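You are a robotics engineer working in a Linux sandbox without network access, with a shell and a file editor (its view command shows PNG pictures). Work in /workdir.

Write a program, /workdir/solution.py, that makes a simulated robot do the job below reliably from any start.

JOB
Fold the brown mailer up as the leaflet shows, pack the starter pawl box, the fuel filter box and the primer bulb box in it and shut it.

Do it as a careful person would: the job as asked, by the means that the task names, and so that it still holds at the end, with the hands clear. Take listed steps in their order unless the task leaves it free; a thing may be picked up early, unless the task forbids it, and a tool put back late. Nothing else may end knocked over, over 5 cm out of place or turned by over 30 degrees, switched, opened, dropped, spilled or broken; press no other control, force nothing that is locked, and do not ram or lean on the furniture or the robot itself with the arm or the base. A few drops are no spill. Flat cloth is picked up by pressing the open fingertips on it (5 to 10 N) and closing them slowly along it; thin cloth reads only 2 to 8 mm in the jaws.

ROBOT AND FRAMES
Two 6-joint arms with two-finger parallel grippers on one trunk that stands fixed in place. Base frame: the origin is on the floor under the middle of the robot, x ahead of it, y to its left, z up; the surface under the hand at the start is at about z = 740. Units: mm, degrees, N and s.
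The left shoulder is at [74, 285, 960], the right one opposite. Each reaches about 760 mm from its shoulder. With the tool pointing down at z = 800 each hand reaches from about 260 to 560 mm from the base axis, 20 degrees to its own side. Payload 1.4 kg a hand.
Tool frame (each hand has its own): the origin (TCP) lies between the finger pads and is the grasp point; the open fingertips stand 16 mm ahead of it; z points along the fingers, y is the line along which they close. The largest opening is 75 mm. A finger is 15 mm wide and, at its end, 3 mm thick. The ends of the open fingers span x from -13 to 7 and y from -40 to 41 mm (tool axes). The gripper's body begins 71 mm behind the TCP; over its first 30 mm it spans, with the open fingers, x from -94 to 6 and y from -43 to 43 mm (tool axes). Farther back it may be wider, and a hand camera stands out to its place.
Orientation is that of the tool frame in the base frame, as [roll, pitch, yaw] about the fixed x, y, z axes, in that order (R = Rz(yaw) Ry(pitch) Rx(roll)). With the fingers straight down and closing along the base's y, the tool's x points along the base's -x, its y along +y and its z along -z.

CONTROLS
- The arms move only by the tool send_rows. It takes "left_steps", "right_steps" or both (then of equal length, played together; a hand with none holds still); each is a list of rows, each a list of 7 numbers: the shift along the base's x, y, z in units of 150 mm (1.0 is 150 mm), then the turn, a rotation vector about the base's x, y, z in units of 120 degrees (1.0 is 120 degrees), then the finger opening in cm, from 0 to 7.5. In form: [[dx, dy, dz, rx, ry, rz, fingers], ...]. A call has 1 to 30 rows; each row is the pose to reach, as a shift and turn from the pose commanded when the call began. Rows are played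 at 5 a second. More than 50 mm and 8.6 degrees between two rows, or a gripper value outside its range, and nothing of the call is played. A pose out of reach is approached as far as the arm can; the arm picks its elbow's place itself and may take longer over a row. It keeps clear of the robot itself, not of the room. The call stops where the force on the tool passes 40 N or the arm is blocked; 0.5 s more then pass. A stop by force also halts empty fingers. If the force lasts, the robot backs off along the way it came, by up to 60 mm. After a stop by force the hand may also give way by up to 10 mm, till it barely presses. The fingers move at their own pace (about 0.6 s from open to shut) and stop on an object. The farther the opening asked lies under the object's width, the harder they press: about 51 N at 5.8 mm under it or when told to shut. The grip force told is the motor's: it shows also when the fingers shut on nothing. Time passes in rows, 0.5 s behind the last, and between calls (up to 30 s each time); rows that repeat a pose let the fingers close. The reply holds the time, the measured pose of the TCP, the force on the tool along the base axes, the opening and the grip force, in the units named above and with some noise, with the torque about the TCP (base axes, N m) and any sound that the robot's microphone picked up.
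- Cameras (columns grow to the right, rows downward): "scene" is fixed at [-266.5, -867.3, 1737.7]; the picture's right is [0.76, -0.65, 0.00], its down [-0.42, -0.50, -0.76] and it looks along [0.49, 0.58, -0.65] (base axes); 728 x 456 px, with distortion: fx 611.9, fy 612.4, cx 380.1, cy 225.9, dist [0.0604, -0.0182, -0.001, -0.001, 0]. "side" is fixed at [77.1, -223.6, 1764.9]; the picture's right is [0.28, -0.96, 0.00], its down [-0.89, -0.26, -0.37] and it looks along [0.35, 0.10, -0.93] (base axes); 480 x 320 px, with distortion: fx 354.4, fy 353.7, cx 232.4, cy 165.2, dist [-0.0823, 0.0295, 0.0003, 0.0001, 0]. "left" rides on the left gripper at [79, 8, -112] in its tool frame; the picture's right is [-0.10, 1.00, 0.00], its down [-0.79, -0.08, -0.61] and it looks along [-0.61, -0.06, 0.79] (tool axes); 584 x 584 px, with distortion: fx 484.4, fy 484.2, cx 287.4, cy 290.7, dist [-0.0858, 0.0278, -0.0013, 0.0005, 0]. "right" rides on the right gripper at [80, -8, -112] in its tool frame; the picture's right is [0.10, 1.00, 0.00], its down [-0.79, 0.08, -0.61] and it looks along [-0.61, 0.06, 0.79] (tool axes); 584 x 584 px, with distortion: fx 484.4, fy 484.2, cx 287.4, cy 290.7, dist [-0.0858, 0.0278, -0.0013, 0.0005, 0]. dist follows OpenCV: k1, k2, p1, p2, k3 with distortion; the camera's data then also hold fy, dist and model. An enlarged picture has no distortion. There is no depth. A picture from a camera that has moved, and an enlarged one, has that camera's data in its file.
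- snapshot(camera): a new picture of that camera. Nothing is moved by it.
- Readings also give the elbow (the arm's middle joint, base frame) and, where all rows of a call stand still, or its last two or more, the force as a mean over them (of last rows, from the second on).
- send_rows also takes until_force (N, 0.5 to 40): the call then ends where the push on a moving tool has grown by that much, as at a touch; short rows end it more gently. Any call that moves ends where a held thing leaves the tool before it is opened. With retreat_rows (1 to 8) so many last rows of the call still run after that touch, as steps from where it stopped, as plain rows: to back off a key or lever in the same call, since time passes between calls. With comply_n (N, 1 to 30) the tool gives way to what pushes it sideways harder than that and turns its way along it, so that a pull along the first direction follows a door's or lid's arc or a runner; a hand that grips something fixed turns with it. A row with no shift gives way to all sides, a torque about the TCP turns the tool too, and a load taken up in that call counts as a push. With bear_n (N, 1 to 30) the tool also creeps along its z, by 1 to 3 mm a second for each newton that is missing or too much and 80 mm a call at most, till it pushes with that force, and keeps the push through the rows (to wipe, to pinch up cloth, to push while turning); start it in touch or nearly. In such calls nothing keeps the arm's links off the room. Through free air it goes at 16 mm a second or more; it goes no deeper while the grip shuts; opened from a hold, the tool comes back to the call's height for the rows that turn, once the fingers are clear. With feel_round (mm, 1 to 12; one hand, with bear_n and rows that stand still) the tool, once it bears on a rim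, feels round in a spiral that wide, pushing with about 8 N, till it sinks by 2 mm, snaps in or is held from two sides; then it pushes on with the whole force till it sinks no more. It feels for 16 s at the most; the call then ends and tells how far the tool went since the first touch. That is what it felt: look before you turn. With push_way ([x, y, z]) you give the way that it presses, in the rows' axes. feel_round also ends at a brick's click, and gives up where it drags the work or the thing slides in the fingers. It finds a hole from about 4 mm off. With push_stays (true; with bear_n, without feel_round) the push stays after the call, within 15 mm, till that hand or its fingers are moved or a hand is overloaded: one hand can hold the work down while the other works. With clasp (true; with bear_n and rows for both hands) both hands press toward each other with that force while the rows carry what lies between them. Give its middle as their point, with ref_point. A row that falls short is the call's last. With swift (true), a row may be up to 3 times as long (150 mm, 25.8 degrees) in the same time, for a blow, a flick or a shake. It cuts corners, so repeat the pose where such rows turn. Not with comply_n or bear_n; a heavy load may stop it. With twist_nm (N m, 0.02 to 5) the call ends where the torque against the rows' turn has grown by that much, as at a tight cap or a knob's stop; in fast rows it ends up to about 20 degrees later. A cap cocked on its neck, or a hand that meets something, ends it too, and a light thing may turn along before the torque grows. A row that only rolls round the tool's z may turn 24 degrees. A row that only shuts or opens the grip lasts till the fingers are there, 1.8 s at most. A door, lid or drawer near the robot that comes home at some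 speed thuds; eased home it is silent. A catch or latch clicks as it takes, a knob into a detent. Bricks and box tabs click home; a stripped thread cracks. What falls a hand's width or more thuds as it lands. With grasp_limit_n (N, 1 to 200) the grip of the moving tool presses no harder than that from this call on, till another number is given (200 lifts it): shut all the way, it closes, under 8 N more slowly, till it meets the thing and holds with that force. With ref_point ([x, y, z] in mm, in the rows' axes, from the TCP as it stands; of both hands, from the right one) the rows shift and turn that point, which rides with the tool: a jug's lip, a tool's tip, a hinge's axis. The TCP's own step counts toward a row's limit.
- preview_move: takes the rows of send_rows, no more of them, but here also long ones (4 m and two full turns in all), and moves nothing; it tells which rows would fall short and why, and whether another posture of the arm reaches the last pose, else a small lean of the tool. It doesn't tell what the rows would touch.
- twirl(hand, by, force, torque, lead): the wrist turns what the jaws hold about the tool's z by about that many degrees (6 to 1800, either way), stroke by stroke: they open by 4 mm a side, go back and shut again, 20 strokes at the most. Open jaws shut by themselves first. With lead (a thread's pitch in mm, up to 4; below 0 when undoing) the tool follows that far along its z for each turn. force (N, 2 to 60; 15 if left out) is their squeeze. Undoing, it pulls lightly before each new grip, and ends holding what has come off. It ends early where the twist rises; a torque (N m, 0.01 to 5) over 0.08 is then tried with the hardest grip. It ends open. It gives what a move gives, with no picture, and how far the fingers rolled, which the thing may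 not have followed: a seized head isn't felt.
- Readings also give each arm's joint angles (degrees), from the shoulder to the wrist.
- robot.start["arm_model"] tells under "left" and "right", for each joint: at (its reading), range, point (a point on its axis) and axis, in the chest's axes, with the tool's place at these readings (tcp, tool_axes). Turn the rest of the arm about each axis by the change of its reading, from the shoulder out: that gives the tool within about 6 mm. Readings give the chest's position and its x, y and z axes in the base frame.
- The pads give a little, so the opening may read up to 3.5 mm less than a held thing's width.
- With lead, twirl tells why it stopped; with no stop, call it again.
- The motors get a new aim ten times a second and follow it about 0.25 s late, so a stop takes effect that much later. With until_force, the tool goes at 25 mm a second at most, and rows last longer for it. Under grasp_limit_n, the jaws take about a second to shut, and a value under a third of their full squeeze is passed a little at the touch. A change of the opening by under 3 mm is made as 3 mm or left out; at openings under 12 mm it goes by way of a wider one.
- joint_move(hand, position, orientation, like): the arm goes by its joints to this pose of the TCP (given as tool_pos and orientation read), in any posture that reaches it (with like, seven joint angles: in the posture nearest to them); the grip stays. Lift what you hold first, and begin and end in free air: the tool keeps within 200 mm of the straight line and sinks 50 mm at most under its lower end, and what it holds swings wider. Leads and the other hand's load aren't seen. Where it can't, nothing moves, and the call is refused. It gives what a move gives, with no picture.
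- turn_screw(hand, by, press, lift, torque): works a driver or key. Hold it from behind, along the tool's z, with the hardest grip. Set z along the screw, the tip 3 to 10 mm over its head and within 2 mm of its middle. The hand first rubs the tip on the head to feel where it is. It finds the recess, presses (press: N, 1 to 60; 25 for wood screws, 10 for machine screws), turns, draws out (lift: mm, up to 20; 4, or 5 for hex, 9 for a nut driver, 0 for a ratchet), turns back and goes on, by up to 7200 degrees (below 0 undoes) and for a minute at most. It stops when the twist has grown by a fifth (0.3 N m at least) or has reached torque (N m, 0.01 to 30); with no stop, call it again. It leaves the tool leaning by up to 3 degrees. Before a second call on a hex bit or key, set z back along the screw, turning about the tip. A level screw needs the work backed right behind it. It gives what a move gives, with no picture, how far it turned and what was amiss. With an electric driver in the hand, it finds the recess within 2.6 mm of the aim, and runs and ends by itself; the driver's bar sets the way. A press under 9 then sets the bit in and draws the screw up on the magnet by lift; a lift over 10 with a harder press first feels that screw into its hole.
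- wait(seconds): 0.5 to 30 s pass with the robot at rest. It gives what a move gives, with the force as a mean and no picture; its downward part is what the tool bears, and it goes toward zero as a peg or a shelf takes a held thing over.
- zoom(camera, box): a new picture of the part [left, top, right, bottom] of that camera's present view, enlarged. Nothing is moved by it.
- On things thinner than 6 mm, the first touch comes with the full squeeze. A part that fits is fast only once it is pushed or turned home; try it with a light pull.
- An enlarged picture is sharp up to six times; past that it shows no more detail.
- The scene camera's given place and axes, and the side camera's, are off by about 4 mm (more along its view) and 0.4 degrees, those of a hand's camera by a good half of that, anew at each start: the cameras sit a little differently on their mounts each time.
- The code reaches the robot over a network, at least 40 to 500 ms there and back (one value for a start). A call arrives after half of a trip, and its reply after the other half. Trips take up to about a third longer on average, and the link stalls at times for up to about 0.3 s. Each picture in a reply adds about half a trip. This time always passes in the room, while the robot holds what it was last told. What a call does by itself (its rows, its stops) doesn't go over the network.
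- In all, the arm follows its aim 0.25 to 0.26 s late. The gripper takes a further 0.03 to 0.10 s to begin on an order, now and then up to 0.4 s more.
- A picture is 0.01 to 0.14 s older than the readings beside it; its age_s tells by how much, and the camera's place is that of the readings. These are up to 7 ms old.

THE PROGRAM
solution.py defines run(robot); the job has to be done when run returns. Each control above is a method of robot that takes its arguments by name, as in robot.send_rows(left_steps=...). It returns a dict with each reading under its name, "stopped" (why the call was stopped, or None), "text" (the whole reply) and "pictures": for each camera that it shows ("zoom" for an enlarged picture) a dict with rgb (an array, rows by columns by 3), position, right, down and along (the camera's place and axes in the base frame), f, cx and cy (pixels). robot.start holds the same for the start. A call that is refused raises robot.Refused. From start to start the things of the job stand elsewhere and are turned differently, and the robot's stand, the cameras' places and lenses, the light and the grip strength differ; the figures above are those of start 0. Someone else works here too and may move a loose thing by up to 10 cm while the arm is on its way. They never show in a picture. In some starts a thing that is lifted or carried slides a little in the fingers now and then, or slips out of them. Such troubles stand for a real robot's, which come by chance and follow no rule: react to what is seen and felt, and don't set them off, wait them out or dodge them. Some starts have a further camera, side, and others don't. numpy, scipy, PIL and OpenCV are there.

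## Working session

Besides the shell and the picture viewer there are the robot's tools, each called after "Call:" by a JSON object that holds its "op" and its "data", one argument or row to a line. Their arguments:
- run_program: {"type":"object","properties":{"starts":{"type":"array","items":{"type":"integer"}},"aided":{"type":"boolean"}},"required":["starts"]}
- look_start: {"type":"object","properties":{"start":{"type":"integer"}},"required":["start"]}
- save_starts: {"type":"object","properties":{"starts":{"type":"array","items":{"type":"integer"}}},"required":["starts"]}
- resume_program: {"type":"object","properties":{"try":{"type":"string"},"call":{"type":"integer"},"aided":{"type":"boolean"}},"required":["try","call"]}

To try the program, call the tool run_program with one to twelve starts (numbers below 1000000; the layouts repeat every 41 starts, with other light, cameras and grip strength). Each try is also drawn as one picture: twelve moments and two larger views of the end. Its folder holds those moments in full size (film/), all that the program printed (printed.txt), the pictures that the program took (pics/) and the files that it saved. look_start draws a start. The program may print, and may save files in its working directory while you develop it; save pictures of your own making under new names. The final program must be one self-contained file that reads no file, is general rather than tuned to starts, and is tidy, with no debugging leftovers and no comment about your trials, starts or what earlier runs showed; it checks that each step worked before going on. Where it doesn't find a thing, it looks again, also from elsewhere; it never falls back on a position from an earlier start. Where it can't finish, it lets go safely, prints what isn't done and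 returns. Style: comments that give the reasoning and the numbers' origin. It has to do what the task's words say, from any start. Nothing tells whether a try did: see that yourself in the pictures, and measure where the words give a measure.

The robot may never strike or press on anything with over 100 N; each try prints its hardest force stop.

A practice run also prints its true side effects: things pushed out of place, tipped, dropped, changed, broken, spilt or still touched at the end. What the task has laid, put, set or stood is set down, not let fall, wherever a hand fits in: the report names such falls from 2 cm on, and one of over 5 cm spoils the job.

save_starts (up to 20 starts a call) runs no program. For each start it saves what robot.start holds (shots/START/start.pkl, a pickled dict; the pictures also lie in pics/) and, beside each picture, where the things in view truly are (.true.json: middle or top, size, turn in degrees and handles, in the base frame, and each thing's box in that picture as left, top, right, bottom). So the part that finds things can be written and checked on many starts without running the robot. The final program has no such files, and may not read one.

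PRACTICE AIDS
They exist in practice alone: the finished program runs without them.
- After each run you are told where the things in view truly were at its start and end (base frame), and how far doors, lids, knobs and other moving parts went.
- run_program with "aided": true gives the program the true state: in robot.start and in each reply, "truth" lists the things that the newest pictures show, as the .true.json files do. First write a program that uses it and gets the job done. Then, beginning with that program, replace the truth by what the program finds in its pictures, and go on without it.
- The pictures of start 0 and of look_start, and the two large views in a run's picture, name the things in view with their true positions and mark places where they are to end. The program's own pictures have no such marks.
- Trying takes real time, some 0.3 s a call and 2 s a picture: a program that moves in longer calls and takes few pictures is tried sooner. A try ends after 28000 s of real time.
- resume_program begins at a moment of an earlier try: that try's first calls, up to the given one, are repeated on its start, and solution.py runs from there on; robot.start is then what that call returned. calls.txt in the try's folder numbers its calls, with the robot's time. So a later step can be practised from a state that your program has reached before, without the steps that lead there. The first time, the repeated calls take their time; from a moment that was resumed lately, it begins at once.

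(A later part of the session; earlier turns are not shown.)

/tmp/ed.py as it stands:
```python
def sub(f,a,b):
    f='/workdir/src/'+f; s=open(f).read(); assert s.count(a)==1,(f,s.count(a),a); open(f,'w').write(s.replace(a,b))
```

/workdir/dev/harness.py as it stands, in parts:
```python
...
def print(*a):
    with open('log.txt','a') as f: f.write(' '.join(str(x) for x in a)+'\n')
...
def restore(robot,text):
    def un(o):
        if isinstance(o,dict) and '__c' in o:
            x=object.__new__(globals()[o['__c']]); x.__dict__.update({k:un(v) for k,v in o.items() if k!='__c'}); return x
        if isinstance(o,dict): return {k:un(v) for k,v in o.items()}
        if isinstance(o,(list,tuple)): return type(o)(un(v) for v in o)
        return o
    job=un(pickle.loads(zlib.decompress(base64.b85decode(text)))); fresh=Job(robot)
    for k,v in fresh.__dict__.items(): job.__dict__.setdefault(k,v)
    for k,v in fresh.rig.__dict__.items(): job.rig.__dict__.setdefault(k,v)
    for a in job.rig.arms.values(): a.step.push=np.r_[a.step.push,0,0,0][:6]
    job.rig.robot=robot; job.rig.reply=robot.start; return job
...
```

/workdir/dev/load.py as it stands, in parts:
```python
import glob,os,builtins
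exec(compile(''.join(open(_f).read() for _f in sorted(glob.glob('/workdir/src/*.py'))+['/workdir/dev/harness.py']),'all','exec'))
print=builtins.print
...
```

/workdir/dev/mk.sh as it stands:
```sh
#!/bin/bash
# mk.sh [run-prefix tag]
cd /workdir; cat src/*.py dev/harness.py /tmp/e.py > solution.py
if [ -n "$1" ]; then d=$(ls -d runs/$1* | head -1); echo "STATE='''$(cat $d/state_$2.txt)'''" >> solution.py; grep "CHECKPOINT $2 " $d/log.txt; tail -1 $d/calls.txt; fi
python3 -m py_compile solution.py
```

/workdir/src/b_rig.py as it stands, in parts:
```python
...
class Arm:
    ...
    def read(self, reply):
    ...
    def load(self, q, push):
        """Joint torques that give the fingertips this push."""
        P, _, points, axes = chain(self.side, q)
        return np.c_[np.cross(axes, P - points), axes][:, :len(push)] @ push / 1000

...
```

```bash
cd /workdir && python3 - <<'EOF'
import pickle
L=pickle.load(open('/workdir/runs/099_start31/rec.pkl','rb'))
print([l for l in L[206][2]['text'].split('\n') if 'reach' in l])
EOF
python3 - <<'EOF'
exec(open('/tmp/ed.py').read())
import re
s=open('/workdir/dev/harness.py').read()
s=s.replace("for a in job.rig.arms.values(): a.step.push=np.r_[a.step.push,0,0,0][:6]","for a in job.rig.arms.values(): a.step.push=np.r_[a.step.push,0,0,0][:6]; a.__dict__.setdefault('refused',[])")
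open('/workdir/dev/harness.py','w').write(s)
EOF
echo 'def experiment(robot,j,g,m): ROBOT[0]=robot; stages_from(j,1,1,4)' > /tmp/e.py; dev/mk.sh 099_start31 s0; cat src/g_fold.py
```

```text
["right hand out of reach, approached as far as the arm can: row 18 (row 18: the arm would meet the robot's body; short by 6.0 mm and 4.0 degrees)"]
CHECKPOINT s0 clock 91.5 calls 51
233 458.2 s send_rows

    # ------------------------------------------------------------ basic moves on the card

    def approach(self, name, P, R, opening, height=60.0, finger=0):
        """Come over P through free air and down to just above it."""
        self.travel(name, Step(P + height * UP, R, opening, finger=finger))
        self.rig.move(**{name: Step(P + 10 * UP, finger=finger)})
        self.rig.settle(name)

    def hold(self, name, P, R, push, opening=POKE, height=90.0):
        """Come down on P and keep pressing there, so that the mailer stays put."""
        self.approach(name, P, R, opening, height)
        self.confirm(name)
        self.rig.move(**{name: [Step(P), Step(P, push=push)]}, speed=12, pause=1)

    def crack(self, name, crease, radius, top, squeeze, lift):
        """Bend a flat flap up by friction, so that it keeps a gap to the bench. Tells the angle it got to.

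        One finger stands on the bench and presses its pad against the flap's cut edge. The pad must be nearly
        upright to meet the 3 mm edge at its foot; a lean of 4 degrees just keeps the other finger off the card.
        """
        rig, arm = self.rig, self.rig.arms[name]
        R = crease.leaning(4)
        outer = np.sign(R[:, 1] @ crease.out)
        self.approach(name, crease.at(radius + 12, 0), R, 70, 40, outer)
        rig.move(**{name: [Step(crease.at(radius + 12, 0), push=-3 * UP, finger=outer),
                           Step(crease.at(radius, 0), push=crease.way(-squeeze, -4), finger=outer)]}, speed=8, pause=1)
        self.note('edge', name)
        best = 0.0
        for angle in np.arange(5, top + 25, 5):
            push = crease.turned(-squeeze, -lift * min(1, .17 + angle / 15), angle)
            rig.move(**{name: Step(crease.polar(radius, angle, 1), push=push, finger=outer)}, speed=10)
            P, R = arm.pose()
            tip = P + outer * arm.gap / 2 * R[:, 1]
            reached, held = crease.angle_at(tip, 1), np.linalg.norm(tip - crease.at(0, MID)) > radius - 14
            self.note(f'crack {angle} {reached:.0f} r{np.linalg.norm(tip - crease.at(0, MID)):.1f}', name)
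            best = max(best, reached) if held else best
            if reached > top or not held:
                break
        if held:
            lower = [Step(crease.polar(radius, angle, 1), push=crease.turned(-squeeze, -1, angle), finger=outer) for angle in (20, 13)]
            rig.move(**{name: lower + [Step(crease.polar(radius, 13, 1), finger=outer), Step(crease.polar(radius + 20, 13), finger=outer)]})
        else:
            rig.move(**{name: [Step(tip + 25 * UP, finger=outer),
                               Step(crease.at(radius + 12, (tip - crease.origin) @ UP + 30), finger=outer)]})
        return best

    def get_under(self, name, crease, radius, depth, top, squeeze, lift, flat):
        """Bring the shut fingertips `depth` under a flap; if it lies `flat` on the bench, bend it up first."""
        rig = self.rig
        for attempt in range(4):
            if (flat or attempt) and self.crack(name, crease, radius, top, squeeze, lift) < top - 6 and attempt % 2 == 0:
                continue
            self.travel(name, Step(crease.at(radius + 24, 50), crease.leaning(52), 0))
            rig.move(**{name: Step(crease.at(radius + 17, 12))})
            rig.move(**{name: Step(crease.at(radius + 15, 2), push=-1.5 * UP)}, speed=10)
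            self.note('down', name)
            height = (rig.arms[name].pose()[0] - crease.origin) @ UP + .5
            rig.move(**{name: [Step(crease.at(radius + 13, height)),
                               Step(crease.at(radius - depth, height), push=crease.way(-2, 0))]}, speed=10)
            self.note('under', name)
            if rig.miss(name) @ crease.out < depth - 3:
                return
            rig.move(**{name: [Step(crease.at(radius + 15, 3)), Step(crease.at(radius + 20, 40))]})
        raise Trouble("a flap could not be lifted off the bench")

    def sweep(self, name, crease, path, moment, most=14.0):
        """Push a panel round its crease. `path` lists radius, angle and tool axes.

        The arm is soft, so each step is sent with the force that the last one turned out to need.
        """
        rig, arm = self.rig, self.rig.arms[name]
        for radius, angle, R in path:
            normal = crease.turned(0, -1, angle)
            rig.move(**{name: Step(crease.polar(radius, angle, TOUCH), R, push=moment / radius * normal)}, speed=14)
            lag = -rig.miss(name) @ normal
            self.note(f'sweep {radius:.0f} {angle:.0f} M{moment:.0f} lag {lag:.1f} at {crease.angle_at(arm.pose()[0], TOUCH):.0f}', name)
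            moment = np.clip(moment + .7 * lag / arm.give(normal) * radius, 0, most * radius)
        return crease.angle_at(arm.pose()[0], TOUCH)

    # ------------------------------------------------------------ the front and back walls

    def wall_creases(self, m, front=28, back=50):
        """For the blank lying across: the hand on the front wall's side, the other, and the two walls' creases.

        They are taken a little aside, away from the robot; that also misses the front wall's thumb notch.
        """
        far = np.sign(m.way(1, 0)[0])
        return (*(HANDS if m.way(0, -1)[1] > 0 else HANDS[::-1]), Crease(m, "front", front * far), Crease(m, "back", back * far))

    def behind_front(self, crease):
        """The pose that holds the floor down while the front wall is raised, leaning out of the wall's way."""
        return crease.at(-72, 5), turn(crease.out * np.sign(crease.out[1]), 10) @ leaning(-crease.out, 45, BACKWARD)

    def wall_ease(self, m):
        """How easily the hands take the outermost poses of raising the two walls, with the blank lying at m."""
        near, far, c, b = self.wall_creases(m)
        return min(self.ease(near, [(c.at(5, 30), c.leaning(4)), (c.at(100, 50), c.leaning(52)), (c.polar(48, 70), c.leaning(70)),
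                                    (c.polar(48, 150), c.leaning(70)), (c.at(-36, 95), c.leaning(15))]),
                   self.ease(far, [self.behind_front(c), (b.polar(195, 35), b.leaning(4)), (b.at(253, 50), b.leaning(52)),
                                   (b.polar(48, 150), b.leaning(70))]))

    def easing_off(self, crease, angle):
        """The steps that let an overbent wall come back."""
        return [Step(crease.polar(48, a, TOUCH), push=crease.turned(0, -f, a))
                for a, f in ((145, 5), (120, 3), (95, 1), (70, 0)) if a < angle] + [Step(crease.at(100, 60), crease.leaning(52))]

    def raise_front(self):
        rig, m = self.rig, self.mailer
        near, far, c, _ = self.wall_creases(m)
        self.hold(far, *self.behind_front(c), c.way(5.5, -20))
        self.get_under(near, c, 63, 15, 26, 14, 6, m.angles["front"] < 14)
        rig.move(**{near: Step(c.polar(48, 18, TOUCH), push=c.turned(-4, -4, 18))}, speed=10)
        self.sweep(near, c, [(48, a, c.leaning(np.interp(a, [60, 130], [52, 70]))) for a in (35, 50, 68, 86, 104, 122, 134)], 220)
        rig.move(**{near: self.easing_off(c, 134)}, speed=14)
        rig.move(**{far: [Step(c.at(-72, 5)), Step(c.at(-76, 55)), Step(c.at(-150, 100))]})
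        m.angles["front"] = 62

    def raise_back(self):
        """Lift the lid by its far edge, then slide down it to the back wall, which the lid alone would not bend far enough."""
        rig, m = self.rig, self.mailer
        near, far, c, b = self.wall_creases(m)
        self.hold(near, c.at(-36, 5), c.leaning(15), c.way(-2, -16))
        self.get_under(far, b, 229, 26, 26, 6, 2, m.angles["back"] < 8)
        path = [(203, 8), (203, 18), (203, 30), (200, 45), (195, 60), (180, 75), (140, 85), (100, 90), (70, 95),
                (48, 100), (48, 112), (48, 124), (48, 135)]
        self.sweep(far, b, [(r, a, b.leaning(np.interp(a, [90, 130], [52, 70]))) for r, a in path], 200)
        rig.move(**{far: self.easing_off(b, 135)}, speed=14)
        self.lift_off(near)
        m.angles.update(back=65, lid=-3)

    def squeeze_walls(self):
        """Overbend both walls against each other, so that they stay nearly upright and the mailer stays put."""
        rig, m = self.rig, self.mailer
        near, far, c, b = self.wall_creases(m, 20, 20)
        creases = {near: c, far: b}
        for name, crease in creases.items():
            self.travel(name, Step(crease.at(90, 45), crease.leaning(55), 0))
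        rig.move(**{name: Step(crease.polar(48, 42, 12)) for name, crease in creases.items()})
        for angle, force in ((70, 1), (85, 2), (100, 3), (115, 4), (130, 5), (142, 8), (150, 13)):
            rig.move(**{name: Step(k.polar(48, angle, TOUCH), k.leaning(np.interp(angle, [70, 130], [55, 70])),
                                   push=k.turned(0, -force, angle)) for name, k in creases.items()}, speed=12)
        rig.wait(15)  # a crease that is held bent springs back less
        self.note('squeezed', *HANDS)
        rig.move(**{name: self.easing_off(crease, 150) for name, crease in creases.items()}, speed=14)
        m.angles.update({wall + "ear" + tag: -12 for wall in ("front", "back") for tag in "RL"}, front=88, back=87)

    def pinch_pose(self, mailer, aside, camera):
        """Fingertips astride the standing front wall, 28 mm down from its top."""
        crease = Crease(mailer, "front", aside)
        angle = min(90, mailer.angles["front"])
        return crease.polar(35, angle), leaning(crease.out, 90 - angle, camera * crease.along)

    def carry(self, stages):
        """Take the mailer by its front wall and slide it through the stages, as far as one hold allows."""
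        rig = self.rig

        def merit(choice):
            name, eases = choice[0], []
            for stage in stages:
                P, R = self.pinch_pose(stage, *choice[1:])
                ease = self.ease(name, [(P, R), (P + 60 * UP, R)])
                if ease < 6 or stage.way(0, -1)[1] * rig.arms[name].side < -.75:
                    break
                eases.append(ease)
            return len(eases), min(eases, default=0)

        choice = max(((name, aside, camera) for name in HANDS for aside in (-45, 45) for camera in (-1, 1)), key=merit)
        name, count = choice[0], merit(choice)[0]
        if count < 2:
            raise Trouble("the front wall is out of reach")
        poses = [self.pinch_pose(stage, *choice[1:]) for stage in stages[:count]]
        P, R = poses[0]
        self.travel(name, Step(P + 50 * UP, R, 40))
        self.confirm(name)
        rig.move(**{name: Step(P)})
        rig.settle(name)
        rig.move(**{name: Step(opening=0)}, grasp_limit_n=25, pause=4)
        self.note(f'pinched {choice} {count}/{len(stages)}', name)
        rig.move(**{name: [Step(P + 3 * UP, R) for P, R in poses]}, speed=18)
        rig.settle(name)
        self.note('carried', name)
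        self.mailer = stages[count - 1]
        rig.move(**{name: Step(opening=30)}, pause=1)
        rig.move(**{name: Step(poses[-1][0] + 60 * UP)})
        self.park(name)

    def lift_off(self, name):
        P = self.rig.arms[name].step.P
        self.rig.move(**{name: [Step(P), Step(P + 100 * UP)]})

    def let_go(self, name, opening=OPEN):
        step = self.rig.arms[name].step
        self.rig.move(**{name: [Step(step.P), Step(opening=opening), Step(), Step(), Step(step.P - 70 * step.R[:, 2])]})

    def hold_wall(self, name, low=False):
        """Hold the mailer by its front wall, near the hand's own end; that also stands the wall upright.

        A low hand leans far out and leaves the room over the mailer to the other one.
        """
        rig, m, s = self.rig, self.mailer, -self.rig.arms[name].side
        aside, up, lean, force = (58, 48, 48, 9) if low else (65, 32, 22, 15)
        P, R = m.at(s * aside, -56.5, up), leaning(m.way(s, 0), lean, m.way(s, 0))
        astride = P + m.way(0, -up * cosd(m.angles["front"]))
        self.travel(name, Step(astride - 60 * R[:, 2], R, 30 if low else 44))
        self.confirm(name)
        rig.move(**{name: [Step(astride), Step(P)]})
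        rig.move(**{name: Step(opening=0)}, grasp_limit_n=50, pause=3)
        self.note(f'pinched {rig.arms[name].gap}', name)
        if not .8 < rig.arms[name].gap < 5:
            raise Trouble("the front wall was not where it had been seen")
        rig.move(**{name: Step(push=-force * UP)}, speed=14)
        self.note('holding', name)
        m.angles["front"] = 90
        m.x, m.y = m.at(0, rig.miss(name) @ m.way(0, 1))[:2]

    def side_axes(self, name, lean, forward):
        """Tool axes that lean out to the hand's own side of the mailer, turned by `forward` toward its front."""
        m, s = self.mailer, -self.rig.arms[name].side
        return leaning(m.way(s * cosd(forward), -sind(forward)), lean, m.way(-s * sind(forward), -cosd(forward)))

    def fold_ear(self, name, wall):
        """Push an ear round until it nearly lies against its wall; it springs back to about a right angle."""
        rig, m = self.rig, self.mailer
        ear = wall + "ear" + TAGS[name]
        crease = Crease(m, ear, 73 if wall == "back" else -84)
        lean, forward = (50, [10, 20, 55]) if wall == "back" else (40, [0, 5, 10])
        path = [Step(crease.polar(38, a, 8), self.side_axes(name, lean, np.interp(a, [0, 70, 165], forward)),
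                     push=crease.turned(0, -f, a))
                for a, f in ((-25, 0), (-5, 1), (15, 2), (35, 3), (60, 2.5), (85, 2), (110, 1.6), (135, 1.6), (158, 1.8))]
        start = crease.at(38, -32) + 6 * UP
        self.travel(name, Step(start + 45 * crease.out + 15 * UP, path[0].R, 0))
        rig.move(**{name: Step(start)})
        self.note('start', name)
        for step in path:
            rig.move(**{name: step}, speed=12)
            self.note(f'{ear} {crease.angle_at(rig.arms[name].pose()[0], 8):.0f}', name)
        if wall == "back":
            rig.wait(3)
        rig.move(**{name: [Step(crease.polar(40, 140, 8)), Step(crease.polar(40, 130, 8) + 55 * UP),
                           Step(m.at(-rig.arms[name].side * 170, -20, 110))]})
        m.angles[ear] = 86

    def stand_back(self, name):
        """Push the back wall upright from behind; its worn crease keeps it there.

        Folding the ears has tipped it, and tipped ears stand too high for a side wall to roll over them. On the way in,
        the gripper's body, 104 mm up, has to pass behind the wing of the leaning lid.
        """
        rig, m, s = self.rig, self.mailer, -self.rig.arms[name].side
        crease = Crease(m, "back", s * 83)
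        for force in (1.5, 2.5, 3.5):
            if m.angles["back"] > 81:
                return
            tipped = np.clip(m.angles["back"], 58, 76)
            behind = m.at(s * 83, 75 + 104 * cosd(tipped) / sind(tipped), 28)
            self.travel(name, Step(behind + m.way(s * 60, 0, 25), self.side_axes(name, 55, 0), 0))
            rig.move(**{name: [Step(behind), Step(crease.polar(38, 65, 8))]})
            self.note('behind', name)
            rig.move(**{name: Step(crease.polar(38, 89, 8), push=crease.turned(0, -force, 90))}, speed=10, pause=2)
            self.note('stood', name)
            rig.wait(4)
            rig.move(**{name: [Step(crease.polar(38, 60, 8)), Step(m.at(s * 143, 95, 53))]})
            self.park(name)
            m.angles["back"] = fit_mailer([self.card_evidence(self.hand_view(name))], m.bent(back=85), ("back", "lid")).angles["back"]
            self.note(f'back seen {m.angles["back"]:.1f}', name)
        self.expect("back", 79)

    def roll_pose(self, name, out, up, lean, opening, push):
        """The step that has the finger nearer to the mailer at a place by the side crease, 24 mm before its middle."""
        crease = Crease(self.mailer, "outer" + TAGS[name], -24)
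        R = crease.leaning(lean) @ turn([0, 1, 0], -22)
        return Step(crease.at(out, up), R, opening, crease.way(*push), -np.sign(R[:, 1] @ crease.out))

    def raise_side(self, name):
        """The holding hand tilts the mailer, so that a finger gets under the side flap and can push it up.

        A crease is soft once it has given way, and takes all further bending. Pushed square to the flap, the creases give
        in the right order, from the floor outward; lifted by its edge, the flap would buckle at the wrong one.
        """
        rig, m, other = self.rig, self.mailer, partner(name)
        holding, before, out = rig.arms[other].step, rig.miss(other), m.way(-rig.arms[name].side, 0)
        self.travel(name, self.roll_pose(name, 165, 45, 48, 0, (0, 0)))
        tilted = Step(holding.P + 15 * UP, turn(cross(out, UP), 5) @ holding.R)
        rig.move(**{other: [Step(holding.P), tilted], name: self.roll_pose(name, 150, 8, 48, 0, (0, 0))}, speed=10)
        rig.settle(name)
        self.note('tipped', name, other)
        rig.move(**{name: self.roll_pose(name, 107, 8, 48, 0, (0, 0))}, speed=12)
        self.note('under', name, other)
        rig.move(**{other: [Step(holding.P, holding.R, push=1.5 * out), holding],
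                    name: self.roll_pose(name, 107, 8, 48, 0, (-2, 1))}, speed=10)
        self.note('down', name, other)
        m.x, m.y = (m.at(0, 0) + rig.miss(other) - before)[:2]
        for out, up, opening in ((104, 22, 0), (96, 46, 12), (80, 70, 40)):
            rig.move(**{name: self.roll_pose(name, out, up, 48, opening, (-1.5, 1.3))})
            self.note(f'in {out}', name)

    def roll_side(self, name):
        """One finger leads the inner wall over the ears and down, while the other keeps the outer wall upright.

        The way in from the side also suits a flap that has sprung back to a hook.
        """
        rig = self.rig
        if self.mailer.angles["outer" + TAGS[name]] < 34:
            self.raise_side(name)
        else:
            self.travel(name, self.roll_pose(name, 135, 62, 48, 30, (0, 0)))
            rig.move(**{name: self.roll_pose(name, 95, 68, 48, 45, (0, 0))})
        for out, up, opening, force in ((52, 86, 65, 1), (5, 99, OPEN, 1.5), (-16, 104, OPEN, 2.5)):
            rig.move(**{name: self.roll_pose(name, out, up, 48, opening, (-force, 0))})
            self.note(f'in {out}', name)
        for angle, lean, inward in ((130, 48, 0), (150, 42, 1), (180, 30, 2), (205, 15, 2), (230, 3, 2), (255, 0, 1)):
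            strip = min(180, angle)  # the strip is 7 mm wide, and the finger goes 40 mm beyond it
            out, up = 7 * cosd(strip) + 40 * cosd(angle) + 2 * sind(angle), 64.5 + 7 * sind(strip) + 40 * sind(angle) - 2 * cosd(angle)
            opening = min(OPEN, (3 - out) / cosd(lean)) if angle > 140 else OPEN
            rig.move(**{name: self.roll_pose(name, out, up, lean, opening, (-3 * sind(angle) - inward, 3 * cosd(angle)))}, speed=12)
            self.note(f'roll {angle}', name)

    def lock_side(self, name):
        """Pinch the double wall, so that its tabs come over their slots, and drive them in.

        The tabs drag on the floor, so the first pinch is low down and hard. Then the squeeze is eased until the pads can
        slide, and as they slide down they draw the inner wall with them. A press on the top seats the tabs fully.
        """
        rig, arm, crease = self.rig, self.rig.arms[name], Crease(self.mailer, "outer" + TAGS[name], -24)
        rig.move(**{name: Step(crease.at(-13, 17), opening=32)}, speed=10)
        self.note('low', name)
        for squeeze in (11, 16, 16):
            rig.move(**{name: Step(crease.at(-4, 19), opening=0)}, grasp_limit_n=200, pause=3)
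            self.note(f'hard G{rig.reply[name + "_grip_force"]} o{arm.gap}', name)
            if not 6 < arm.gap < 14:
                raise Trouble("the side wall is not between the fingers")
            rig.wait(6)
            rig.move(**{name: Step(opening=0)}, grasp_limit_n=squeeze, pause=3)
            rig.move(**{name: Step(crease.at(-4, 11), push=-(9 + squeeze) * UP)}, speed=12, pause=1)
            self.note(f'slid G{rig.reply[name + "_grip_force"]}', name)
            P = arm.pose()[0]
            rig.move(**{name: [Step(P), Step(opening=15), Step(), Step(P + 10 * UP)]})
            if self.clicked():
                break
        top = P + (BENCH + 66 - P[2]) * UP + 12 * crease.along - 2 * crease.out
        rig.move(**{name: [Step(opening=24), Step(P + (BENCH + 82 - P[2]) * UP), Step(top + 16 * UP, opening=0), Step()]})
        self.note('above', name)
        rig.move(**{name: [Step(top), Step(top, push=-17 * UP)]}, speed=10, pause=1)
        self.note('pressed', name)
        rig.move(**{name: [Step(top), Step(top + 40 * UP)]})
        self.mailer.angles.update({flap + TAGS[name]: 90 for flap in ("outer", "top", "inner", "frontear", "backear")})

    def clicked(self):
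        return any("click" in line for line in self.rig.heard)
```

Call:
{"op": "resume_program", "data": {
  "try": "099_start31",
  "call": 51,
  "aided": true
}}

```text
start 31: the program ran to its end; ended at 439 s after 180 calls; force stops 0; side effects: none; picture: runs/101_start31/film.png
truly, at the start (base frame, mm): brown mailer middle [442.0, -111.0, 741.0], turned 127.0 degrees; starter pawl box middle [330.0, 317.0, 751.0], turned 117.0 degrees; brown mailer inside top [439.0, -113.0, 743.0], turned 127.0 degrees; fuel filter box middle [446.0, 154.0, 752.0], turned -170.0 degrees; primer bulb box middle [309.0, -405.0, 750.0], turned -125.0 degrees; brown mailer lid middle [302.0, -215.0, 741.0], turned to -0.0 degrees (shut 90.0, open 0.0); brown mailer back wall middle [371.0, -164.0, 741.0], turned to -0.0 degrees (shut 90.0, open 0.0); brown mailer left lid wing middle [368.0, -304.0, 741.0], turned to 0.0 degrees (shut 90.0, open 0.0); brown mailer tuck flap middle [236.0, -265.0, 741.0], turned to -0.0 degrees (shut 90.0, open 0.0); brown mailer left back ear middle [445.0, -258.0, 741.0], turned to 0.0 degrees (shut 90.0, open 0.0); brown mailer right lid wing middle [236.0, -127.0, 741.0], turned to 0.0 degrees (shut 90.0, open 0.0); brown mailer right back ear middle [301.0, -67.0, 741.0], turned to 0.0 degrees (shut 90.0, open 0.0); brown mailer left outer wall middle [520.0, -214.0, 741.0], turned to -0.0 degrees (shut 90.0, open 0.0); brown mailer right outer wall middle [364.0, -7.0, 741.0], turned to -0.0 degrees (shut 90.0, open 0.0); brown mailer left wall top middle [541.0, -242.0, 741.0], turned to 0.0 degrees (shut 90.0, open 0.0); brown mailer right wall top middle [343.0, 21.0, 741.0], turned to 0.0 degrees (shut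 90.0, open 0.0)
truly, at the end (base frame, mm): brown mailer middle [356.0, 29.0, 741.0], turned 165.0 degrees; starter pawl box middle [384.0, 362.0, 751.0], turned 172.0 degrees; brown mailer inside top [355.0, 25.0, 743.0], turned 165.0 degrees; fuel filter box middle [569.0, 346.0, 752.0], turned 145.0 degrees; primer bulb box middle [318.0, -492.0, 750.0], turned -76.0 degrees; brown mailer tuck flap middle [338.0, -39.0, 942.0], turned to -1.3 degrees (shut 90.0, open 0.0); brown mailer left lid wing middle [447.0, -61.0, 860.0], turned to 0.1 degrees (shut 90.0, open 0.0); brown mailer lid middle [340.0, -33.0, 859.0], turned to -0.7 degrees (shut 90.0, open 0.0); brown mailer front wall middle [371.0, 84.0, 773.0], turned to 87.7 degrees (shut 90.0, open 0.0); brown mailer right front ear middle [257.0, 120.0, 771.0], turned to -11.2 degrees (shut 90.0, open 0.0); brown mailer right lid wing middle [234.0, -4.0, 860.0], turned to 1.2 degrees (shut 90.0, open 0.0); brown mailer left back ear middle [455.0, -63.0, 771.0], turned to -12.0 degrees (shut 90.0, open 0.0); brown mailer back wall middle [341.0, -28.0, 773.0], turned to 86.9 degrees (shut 90.0, open 0.0); brown mailer left front ear middle [488.0, 58.0, 771.0], turned to -11.2 degrees (shut 90.0, open 0.0); brown mailer right outer wall middle [231.0, 62.0, 741.0], turned to -0.0 degrees (shut 90.0, open 0.0); brown mailer right back ear middle [225.0, -2.0, 771.0], turned to -12.0 degrees (shut 90.0, open 0.0)
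truly, parts that move: brown mailer lid turns from 90 (shut) to 0 (open) degrees: -0 at the start, -9 to 21.9 on the way, -0.7 at the end; brown mailer back wall turns from 90 (shut) to 0 (open) degrees: -0 at the start, -0.2 to 147.3 on the way, 86.9 at the end; brown mailer left lid wing turns from 90 (shut) to 0 (open) degrees: 0 at the start, 0 to 0.1 on the way, 0.1 at the end; brown mailer tuck flap turns from 90 (shut) to 0 (open) degrees: -0 at the start, -1.3 to 5.7 on the way, -1.3 at the end; brown mailer left back ear turns from 90 (shut) to 0 (open) degrees: 0 at the start, -26.8 to 0.1 on the way, -12 at the end; brown mailer right lid wing turns from 90 (shut) to 0 (open) degrees: 0 at the start, 0 to 1.3 on the way, 1.2 at the end; brown mailer right back ear turns from 90 (shut) to 0 (open) degrees: 0 at the start, -26.8 to 1.3 on the way, -12 at the end; brown mailer left outer wall turns from 90 (shut) to 0 (open) degrees: -0 at the start, -0 to 0.3 on the way, -0 at the end
```

```bash
cd /workdir && grep -n "While\|DONE\|FAIL" runs/101_start31/log.txt; grep travel runs/101_start31/log.txt | tail -4; cat src/h_lid.py; sed -n 1,400p src/i_pack.py
```

```text
114:DONE 438.6
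travel left 0.0 1 [171.5   9.2]
travel right -9.6 2 [101.6   3.8]
travel left 0.0 1 [ 25.7 171.5]
travel right 0.0 1 [ 25.7 151.5]

    # ------------------------------------------------------------ the lid

    def crimp(self, name, crease, R, path, gap):
        """Lead a flap round with one fingertip while the other finger stays behind the lid, then squeeze to `gap`.

        `path` lists the flap's angle and the force it takes there.
        """
        rig, radius = self.rig, 44
        for angle, force in path:
            rig.move(**{name: Step(crease.polar(radius, angle, 3), R, radius * sind(max(angle, 90)) + 11, crease.turned(0, -force, angle),
                                   np.sign(R[:, 1] @ crease.up))}, speed=14)
            self.note(f'push {angle}', name)
        rig.move(**{name: Step(crease.at(-radius, gap / 2), opening=gap)}, grasp_limit_n=45, pause=4)
        self.note(f'crimped', name)

    def fold_wing(self, name):
        """Pushed from behind, the lid would give way before the wing; so the first bend is made by turning a pinch."""
        rig, m, s = self.rig, self.mailer, -self.rig.arms[name].side
        wing = "wing" + TAGS[name]
        crease, R = Crease(m, wing, 178), leaning(m.way(s, 0), 68, m.way(s, 0))

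        def pinched(angle, radius=16, **options):
            return Step(crease.polar(radius, angle), turn(cross(crease.out, crease.up), angle) @ R, **options)

        self.travel(name, pinched(0, 70, opening=50))
        rig.move(**{name: pinched(0)})
        rig.move(**{name: Step(opening=0)}, grasp_limit_n=30, pause=3)
        self.note('pinched', name)
        for angle in (35, 70, 100, 75, 50):
            rig.move(**{name: pinched(angle)}, speed=20)
            self.note(f'turn {angle}', name)
        rig.move(**{name: [Step(opening=30), Step(), pinched(50, 72)]})
        self.note('released', name)
        crease = Crease(m, wing, 174)
        rig.move(**{name: Step(crease.at(72, 22), R, 55, finger=np.sign(R[:, 1] @ crease.up))})
        self.crimp(name, crease, R, ((30, 0), (55, 1), (80, 2), (105, 2), (125, 2), (142, 1.5)), 14)
        rig.move(**{name: Step(crease.at(-44, 33), opening=OPEN)}, pause=1)
        self.note('opened', name)
        rig.move(**{name: Step(crease.at(-44, 33) - 100 * R[:, 2])})
        m.angles[wing] = 90

    def tuck_crease(self, lid, aside=0.0):
        return Crease(self.mailer.bent(lid=lid, back=90), "tuck", aside)

    def lid_axes(self, name, angle, lean=28):
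        """Tool axes with the jaws along v, turned by `angle` from upright as the lid turns, and leaning a little aside."""
        m, s = self.mailer, -self.rig.arms[name].side
        return turn(m.way(1, 0), angle) @ leaning(m.way(s, 0), lean, m.way(s, 0))

    def fold_tuck(self, name):
        """Break the tuck's crease by turning a pinch on it, while drawing the lid back so that the lid's own crease is spared.

        Each step lists the hand's turn, the lid's angle, and the newtons on the 110 mm lid that balance the bend and draw it back.
        """
        rig, m = self.rig, self.mailer

        def crease(lid):
            return self.tuck_crease(lid, -30 * rig.arms[name].side)

        R, other = self.lid_axes(name, 0, 42), partner(name)
        held = rig.arms[other].pose()[0]
        self.travel(name, Step(crease(-2).polar(30, 0) - 55 * R[:, 2], R, 50))
        rig.move(**{name: Step(crease(-2).polar(30, 0))})
        rig.settle(name)
        rig.move(**{name: Step(opening=0)}, grasp_limit_n=50, pause=3)
        self.note('pinched', name)
        for angle, lid, bend, back in ((15, 0, 2, 0), (30, 0, 2.5, 0), (50, -3, 2, .7), (70, -11, 1.8, 2), (83, -24, 1.7, 3),
                                       (65, -10, .3, 0), (53, -3, 0, 0)):
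            pull = crease(lid).way(0, -bend - back)
            rig.move(**{name: Step(crease(lid).polar(30, angle - lid), self.lid_axes(name, angle, 42),
                                   push=pull, moment=m.way(bend * 110, 0)),
                        other: Step(push=-(9 + back) * UP - pull)}, speed=18)
            self.note(f'turn {angle}', name, other)
        m.x, m.y = m.at(0, (rig.arms[other].pose()[0] - held) @ m.way(0, 1))[:2]
        rig.move(**{name: [Step(opening=30), Step(), Step(crease(-3).polar(80, 56))]})
        m.angles["tuck"] = 55
        self.note('released', name)

    def hook(self, name, lid, tuck, radius, hand, bend, shut):
        """The step that has one fingertip on the tuck and the other on the lid. `bend` and `shut` are the creases' moments."""
        crease, R = self.tuck_crease(lid), self.lid_axes(name, hand)
        front = np.sign(R[:, 1] @ crease.up)
        across, tip = front * R[:, 1], crease.polar(radius, tuck, MID)
        gap = (tip - crease.at(0, 0)) @ crease.up / (across @ crease.up)
        lever = 110 + (tip - gap * across - crease.origin) @ crease.out
        on_tuck = crease.turned(0, -bend / radius, tuck)
        on_lid = max(0, shut - bend * (1 + 110 * cosd(tuck) / radius)) / lever * crease.up if shut else np.zeros(3)
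        moment = cross(gap / 2 * across, on_tuck - on_lid)
        return Step(tip - 6 * R[:, 0], R, min(OPEN, gap) if shut else OPEN, on_tuck + on_lid, front, moment)

    def catch_tuck(self, name):
        """Push the tuck past a right angle with one finger, and hold it there with the other finger behind the lid."""
        rig, crease, R = self.rig, self.tuck_crease(0), self.lid_axes(name, 0)
        self.travel(name, Step(crease.at(48, 28), R, OPEN, finger=np.sign(R[:, 1] @ crease.up)))
        for lid, tuck, bend in ((-3.5, 54, 10), (1, 68, 70), (4, 82, 125), (4, 96, 170), (1, 110, 195)):
            rig.move(**{name: self.hook(name, lid, tuck, 43, 0, bend, 0)}, speed=14)
            self.note(f'push {tuck}', name)
        rig.move(**{name: self.hook(name, 5, 116, 44, 0, 195, 110)}, speed=14, grasp_limit_n=200, pause=1)
        self.note('hooked', name)

    def close_lid(self, name):
        """Swing the lid down with the tuck held at 114 degrees, which takes its edge inside the front wall.

        At 76 degrees the wall keeps the tuck in, so the lower finger slips out while the upper one stays on the lid.
        """
        rig, m = self.rig, self.mailer
        steps = [self.hook(name, lid, tuck, radius, hand, 170, shut) for lid, tuck, radius, hand, shut in (
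            (14, 114, 43, 0, 280), (24, 114, 42, 0, 370), (34, 114, 41, 0, 380), (45, 114, 39, 4, 360),
            (56, 114, 38, 14, 330), (67, 114, 35, 23, 300), (76, 112, 32, 28, 280))]
        crease = Crease(m, "lid")
        upper = -np.sign(self.lid_axes(name, 0)[:, 1] @ crease.up)
        for lid, hand, gap in ((78, 14, 54), (80, 0, 62), (82, -8, 75)):
            R = self.lid_axes(name, hand)
            steps.append(Step(crease.polar(66, lid, MID) - 6 * R[:, 0], R, gap, crease.turned(0, -4, lid), upper))
        rig.lead(name, steps, speed=14)
        self.press_lid(name)

    def lid_pressing(self, name, lid, force=0.0):
        """The step that has one finger of the open hand on the lid's middle."""
        crease, R = Crease(self.mailer, "lid"), self.lid_axes(name, -8)
        return Step(crease.polar(66, lid, MID) - 6 * R[:, 0], R, OPEN, -force * UP, -np.sign(self.lid_axes(name, 0)[:, 1] @ crease.up))

    def press_lid(self, name):
        """Press the lid home. The hand's height tells better than a picture whether it is: 73 mm then, and 1 more a degree."""
        for force in (6, 14):
            self.rig.move(**{name: self.lid_pressing(name, 90, force)}, speed=12)
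            self.note(f'press {force}', name)
        height = self.rig.arms[name].pose()[0][2] - BENCH
        self.lift_off(name)
        if height > 78:
            raise Trouble("the lid does not go right down")

    # ------------------------------------------------------------ the boxes

    def seek_box(self, key):
        """Look for a box from above where it was last known, and failing that all over the bench."""
        found = None
        if key in self.boxes:
            target = self.boxes[key].centre
            name = "left" if target[1] > 0 else "right"
            side = self.rig.arms[name].side
            out = (target - mount_point(side)) * [1, 1, 0]
            radius, out = np.linalg.norm(out), unit(out)
            steps = [sighting(side, target + (camera - radius) * out + height * UP, target, 20, -out)
                     for height in (370, 280) for camera in np.clip(radius - 120, 170, 330) + np.array([0, 50, 100])]
            self.park(partner(name))
            for step in [step for step in steps if self.ease(name, [(step.P, step.R)]) > 2][:1]:
                self.travel(name, step, pause=1)
                found = find_box([self.hand_view(name)], key)
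        if found is None:
            self.park(*HANDS)
            found = find_box(self.look_round(), key)
        if found is None:
            raise Trouble(f"the {key} was not found")
        self.boxes[key] = found

    def other_boxes(self, key):
        return cKDTree(np.vstack([box.points() for other, box in self.boxes.items() if other != key] + [np.zeros(3)]))

    def ease_at_box(self, name, key, P, R, opening):
        """How easily a hand comes down to this pose at a box; nothing if it would touch something else."""
        arm, ease = self.rig.arms[name], self.ease(name, [(P, R), (P + 55 * UP, R)])
        if ease > 0:
            centres, radii = arm.balls(arm.model.joints(P, R), opening)
            room = np.minimum(self.off_things(centres), self.other_boxes(key).query(centres)[0])
            if self.mailer.angles["front"] > 20:
                room = np.minimum(room, cKDTree(self.mailer.points()).query(centres)[0])
            ease = min(ease, 3 * (room - radii).min())
        return ease

    def grip_ease(self, name, key, box, grip):
        return self.ease_at_box(name, key, *box.grip(*grip), box.size[1] + 26)

    def packing_grip(self, key, box):
        """The best hand and grip for packing, and its ease. The hand has to lean 37 degrees to stay clear of the lid."""
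        return max(((name, (37, end, 0), self.grip_ease(name, key, box, (37, end, 0))) for name in HANDS for end in (1, -1)),
                   key=lambda c: min(c[2], 12) + (c[0] == ("left" if SLOTS[key][0] < 0 else "right")))

    def shifting_grip(self, key, box):
        """A hand and grip that take the box to a berth out of the mailer's way, where it lies well for packing; or None."""
        others = self.other_boxes(key)
        grips = [(pitch, end, roll) for roll in (0, 12, -12) for pitch in (20, 0, 37, -15, 45) for end in (1, -1)]
        for name in HANDS if box.centre[1] > -40 else HANDS[::-1]:
            side, berths = self.rig.arms[name].side, []
            for radius, swing, turned in np.mgrid[330:620:30, -12:85:6, -40:41:20].reshape(3, -1).T:
                berth = Box(*(mount_point(side) + radius * heading(side * swing))[:2], side * swing + turned, box.size)
                points = berth.points()
                room = min(Chart.read(self.needed, points).min() + 15, Chart.read(self.bench.inland, points).min(),
                           Chart.read(self.bench.free, points).min() - 15, others.query(points)[0].min() - 10)
                if room > 32:
                    ease = self.grip_ease(name, key, berth, (37, -1, 0))
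                    cost = np.linalg.norm(berth.centre - box.centre) / 25 + max(0, radius - 480) / 15 - min(room, 70) / 3
                    berths.append((cost - min(ease, 22) + 50 * (ease < 10), berth))
            for least in (10, 4):
                usable = [grip for grip in grips if self.grip_ease(name, key, box, grip) > least]
                for _, berth in sorted(berths, key=lambda b: b[0])[:20] if usable else ():
                    for pitch, end, roll in usable:
                        for there in (end, -end):
                            if self.grip_ease(name, key, berth, (pitch, there, roll)) > least:
                                return name, (pitch, end, roll), berth, (pitch, there, roll)
        return None

    def sight_box(self, name, key, step):
        """Go to `step` over a box and look at it from there. Tells whether it still lies where it was thought to."""
        box = self.boxes[key]
        self.park(partner(name))
        self.travel(name, step, pause=1)
        seen = find_box([self.hand_view(name)], key)
        if seen is None:
            self.seek_box(key)
            return False
        turned = wrap(seen.yaw - box.yaw, 180)
        self.boxes[key] = Box(*seen.centre[:2], box.yaw + turned, seen.size)
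        self.log('box', key, name, box.centre, box.yaw, 'seen', seen.centre - box.centre, turned, seen.size)
        return np.linalg.norm(seen.centre - box.centre) < 15 and abs(turned) < 12

    def dragging(self, key, box):
        """A hand and its steps that drag a box by its top toward the middle of that hand's reach, clear of all else; or None.

        The fingertips grip the top only while they stand nearly upright.
        """
        top, others, card, ways = box.top(), self.other_boxes(key), cKDTree(self.mailer.points()), []
        for name in HANDS:
            out = (top - mount_point(self.rig.arms[name].side)) * [1, 1, 0]
            for R in (leaning(-out, lean, -out) for lean in (15, 0, -15)):
                if self.ease_at_box(name, key, top, R, POKE) <= 5:
                    continue
                for far, way in np.mgrid[60:121:30, 0:360:20].reshape(2, -1).T:
                    shift = far * heading(way)
                    swept = np.vstack([box.points() + share * shift for share in (.4, .7, 1)])
                    room = min(others.query(swept)[0].min(), card.query(swept)[0].min(), Chart.read(self.bench.free, swept).min(),
                               Chart.read(self.bench.inland, swept).min())
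                    if self.ease_at_box(name, key, top + shift, R, POKE) > 5:
                        steps = [Step(top, R), Step(top, push=-3 * UP),
                                 Step(top + shift, push=1.5 * unit(shift) - 3 * UP), Step(top + shift)]
                        ways.append((abs(np.linalg.norm(out + shift) - 400) + 3 * max(0, 25 - room), name, steps))
        return min(ways, key=lambda way: way[0])[1:] if ways else None

    def swinging(self, key, box):
        """A hand and its steps that hook behind the nearer end of a far box and draw it round to point at the arm; or None.

        Pulled at one end, a box turns about a point a fifth of its length beyond its middle.
        """
        name = "left" if box.centre[1] > 0 else "right"
        out = unit((box.centre - mount_point(self.rig.arms[name].side)) * [1, 1, 0])
        (length, width, height), (along, across) = box.size, box.axes.T[:2]
        end, behind = -np.sign(along @ out) * along, np.sign(across @ out) * across
        pivot, askew = (box.centre - length / 5 * end) * [1, 1, 0] + (BENCH + 7) * UP, np.degrees(np.arccos(-end @ out))
        for lean, roll in ((37, 0), (45, 0), (45, 50), (45, -50), (50, 50), (50, -50), (54, 60), (54, -60)):
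            R, slant = leaning(-out, lean, turn(UP, roll) @ -out), (height - 7) * np.tan(np.radians(lean)) * out
            path = [pivot + slant + turn(cross(behind, end), share * askew) @ ((.7 * length - 13) * end + (width / 2 + gap) * behind)
                    for share, gap in ((0, 15), (0, 8), (.3, 8), (.6, 8), (.9, 8), (.9, 16))]
            if min(self.ease_at_box(name, key, P, R, POKE) for P in path) > 2:
                return name, [Step(P, R, push=-.5 * UP) for P in path]
        return None

    def nudge(self, key):
        """Move a box that no hand can take where it lies. The way is planned anew after a look from close by."""
        for close in (False, True):
            box = self.boxes[key]
            way = self.dragging(key, box) or self.swinging(key, box)
            if way is None:
                raise Trouble(f"the {key} is out of reach")
            name, steps = way
            self.log('nudge', key, name, box.centre, box.yaw, steps[0].P, steps[-1].P, steps[0].R[:, 2])
            if not close and not self.sight_box(name, key, Step(box.top() + 55 * UP, steps[0].R, OPEN)):
                return
        self.travel(name, Step(steps[0].P + 30 * UP, steps[0].R, POKE), pause=1)
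        self.rig.settle(name)
        self.rig.move(**{name: steps + [Step(steps[-1].P + 55 * UP)]}, speed=10)
        self.boxes[key] = Box(*steps[-1].P[:2], box.yaw, box.size)
        self.seek_box(key)

    def take(self, name, key, grip):
        """Pick a box up. Tells whether that worked; if not, the box's place has been seen anew."""
        rig, arm, box = self.rig, self.rig.arms[name], self.boxes[key]
        P, R = box.grip(*grip)
        self.log('take', key, name, grip)
        if not self.sight_box(name, key, Step(P + 55 * UP, R, min(OPEN, box.size[1] + 26))):
            return False
        box = self.boxes[key]
        P, R = box.grip(*grip)
        rig.move(**{name: Step(P + 25 * UP, R, min(OPEN, box.size[1] + 26))})
        rig.settle(name)
        rig.move(**{name: Step(P)}, speed=12)
        rig.move(**{name: Step(opening=0)}, grasp_limit_n=12, pause=4)
        self.note(f'gripped {arm.gap}', name)
        if not box.size.min() - 4.5 < arm.gap < box.size[1] + 6:
            rig.move(**{name: [Step(opening=OPEN), Step(), Step(P + 55 * UP)]})
            self.seek_box(key)
            return False
        arm.holding = key, self.boxes.pop(key), grip
        rig.move(**{name: Step(P + 25 * UP)}, speed=12)
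        return True

    def still_holds(self, name):
        """Whether the box is still between the fingers; if not, it is looked for."""
        arm = self.rig.arms[name]
        key, box, _ = arm.holding
        if arm.gap > 12:
            return True
        self.log('slipped', key, arm.pose()[0])
        arm.holding, P = None, arm.pose()[0]
        self.rig.move(**{name: Step(P + 40 * UP)})
        self.boxes[key] = Box(*P[:2], box.yaw, box.size)
        self.locate(key)
        return False

    def release(self, name, P, most):
        """Lower the box until it stands, at `most` that far short of P, and open the fingers a little."""
        rig, arm = self.rig, self.rig.arms[name]
        rig.settle(name)
        rig.move(**{name: [Step(P + 4 * UP), Step(P, push=-2 * UP)]}, speed=10, pause=1)
        self.note('down', name)
        if not self.still_holds(name):
            return False
        if np.linalg.norm(rig.miss(name)) > most:
            raise Trouble("the box came down on something")
        rig.move(**{name: Step(arm.pose()[0])})
        rig.move(**{name: Step(opening=arm.gap + 9)}, pause=2)
        arm.holding = None
        return True

    def set_down(self, name, berth, grip):
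        key, (P, R) = self.rig.arms[name].holding[0], berth.grip(*grip)
        self.travel(name, Step(P + 25 * UP, R))
        if self.still_holds(name) and self.release(name, P, 18):  # more than a slide in the fingers, less than a box's height
            self.boxes[key] = berth
            self.rig.move(**{name: [Step(opening=min(OPEN, berth.size[1] + 24)), Step(P + 55 * UP)]})

    def shift(self, key):
        choice = self.shifting_grip(key, self.boxes[key])
        if choice is None:
            self.nudge(key)
        elif self.take(choice[0], key, choice[1]):
            self.log('berth', choice[2].centre, choice[2].yaw)
            self.set_down(choice[0], *choice[2:])

    def clear_boxes(self):
        """Move the boxes out of the way of the blank and the hands."""
        for _ in range(12):
            in_the_way = [key for key, box in self.boxes.items() if Chart.read(self.needed, box.points()).min() < 8]
            if not in_the_way:
                return self.park(*HANDS)
            self.shift(max(in_the_way, key=lambda key: abs(self.boxes[key].centre[1])))
        raise Trouble("the boxes could not be cleared away")

    def slot(self, key, size):
        """The box in its place in the mailer, and the fingertip pose that puts it there."""
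        m, (aside, tilt) = self.mailer, SLOTS[key]
        box = Box(*m.at(aside, 10)[:2], m.yaw - 90, size, BENCH + THICK)
        P, R = box.grip(37, 1)
        lean = turn(m.way(0, -1), tilt)
        return box, box.centre + lean @ (P - box.centre) + abs(sind(tilt)) * size[1] / 2 * UP, lean @ R

    def lay_in(self, name, key):
        """Carry the box low to the mailer's side, see that the mailer is still there, and lift the box over the wall.

        It passes 40 mm above the wall, since it may have slid in the fingers.
        """
        rig, arm, (aside, _) = self.rig, self.rig.arms[name], SLOTS[key]
        size = arm.holding[1].size
        self.travel(name, Step(self.mailer.at(-arm.side * 200, -20, 40), self.slot(key, size)[2]), pause=1)
        if not self.still_holds(name):
            return
        m = self.mailer = self.confirm(name)
        box, P, R = self.slot(key, size)
        above = P + m.way(-.2 * aside, -10, 102)
        rig.move(**{name: [Step(m.at(-arm.side * 190, -20, above[2] - BENCH), R), Step(above),
                           Step(P + m.way(-.1 * aside, -3, 25))]}, speed=25)
        self.note('in', name)
        if self.still_holds(name) and self.release(name, P, 32):  # on top of another box it still lies under the lid
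            rig.move(**{name: [Step(arm.step.P + m.way(0, -6, 28)), Step(above)]})
            self.boxes[key] = box
            self.locate(key)

    def locate(self, key):
        """If the parked hands see the box down between the walls, it counts as packed; if not, it is sought on the bench."""
        self.look()
        places = [self.mailer.local(place) for view in self.views for _, place, _ in colour_patches(view, PARTS[key][0], 100)]
        self.log('locate', key, np.array(places))
        if self.mailer.angles["outerL"] > 80 and any(abs(u) < 88 and abs(v) < 55 for u, v, _ in places):
            del self.boxes[key]
        else:
            self.seek_box(key)

    def pack(self, key):
        for _ in range(8):
            self.bring_round()
            if key not in self.boxes:
                return
            name, grip, ease = self.packing_grip(key, self.boxes[key])
            if ease < 6:
                self.shift(key)
            elif self.take(name, key, grip):
                self.lay_in(name, key)
        raise Trouble(f"the {key} could not be packed")
```

```bash
cd /workdir && cp -r src bak/src_2200 && python3 dev/final.py && cp solution.py bak/solution_v3.py && diff bak/solution_v2.py solution.py; ls runs | sed 's/.*start//' | sort -n | uniq | tr '\n' ' '
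```

```text
undefined top self
/workdir/solution.py 2287 lines; longest 140 over 150: 0
145c145
<     """Room (mm) left before the robot refuses a pose as too near its own chest plate or column.
---
>     """Room (mm) left before the robot refuses a pose as too near its chest plate, its column or the arm's own upper part.
147c147,148
<     The balls round the hand, wrist and elbow and the two boxes were fitted to preview_move's answers; they hold to about 7 mm.
---
>     The balls round the hand, wrist and elbow, the two boxes and the two rods were fitted to preview_move's answers.
>     They hold to about 10 mm.
153,154c154,160
<     return min((np.linalg.norm(np.maximum(np.maximum(low - centres, centres - high), 0), axis=1) - radii).min()
<                for low, high in np.array([[[-200, -416, 814], [130, 416, 840]], [[-200, -40, 0], [5, 40, 2000]]]))
---
>     gaps = [np.linalg.norm(centres - np.clip(centres, low, high), axis=1) - radii
>             for low, high in (([-200, -416, 814], [130, 416, 840]), ([-200, -40, 0], [5, 40, 2000]))]
>     hand = centres[:len(balls)]
>     for start, rod, radius in ((points[0] - 40 * UP, -80 * UP, 40), (points[1], points[2] - points[1], 15)):
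>         nearest = start + np.outer(np.clip((hand - start) @ rod / (rod @ rod), 0, 1), rod)
>         gaps.append(np.linalg.norm(hand - nearest, axis=1) - balls[:, 3] - radius)
>     return np.concatenate(gaps).min()
250a257
>         self.refused = []  # joint angles at which the robot ended a move, for nearing itself
271a279,282
>     def clearance(self, q):
>         """Room (mm) from the robot's own body; there is none within some 8 degrees of a pose that it refused."""
>         return min([body_clearance(self.side, q)] + [4 * np.degrees(abs(q - bad).max()) - 30 for bad in self.refused])
> 
434a446,447
>                 if "robot's body" in self.reply["text"]:
>                     self.arms[name].refused.append(b)
1142c1155
<             return min((free - radii).min(), body_clearance(arm.side, q) + 5)
---
>             return min((free - radii).min(), arm.clearance(q) + 5)
1304c1317
<             least = min(least, margin(q), body_clearance(arm.side, q) - 5)
---
>             least = min(least, margin(q), arm.clearance(q) - 5)
2253c2266
<     def attempt(self, what, stage, tries=4):
---
>     def attempt(self, what, stage, tries=5):
0 2 12 14 16 19 20 21 22 23 24 25 26 27 28 29 30 31 32 33 34 35 36 37 38 39 40 41 42 43 44 45 46 47 48 49 50 51 52 53 54 55 56 57 58 59 60 61 62 63 64 65 66 67 68 69 70 82 83 84 85 86 87 88 89 90 91 92 93 94 95 96 97 98 
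```

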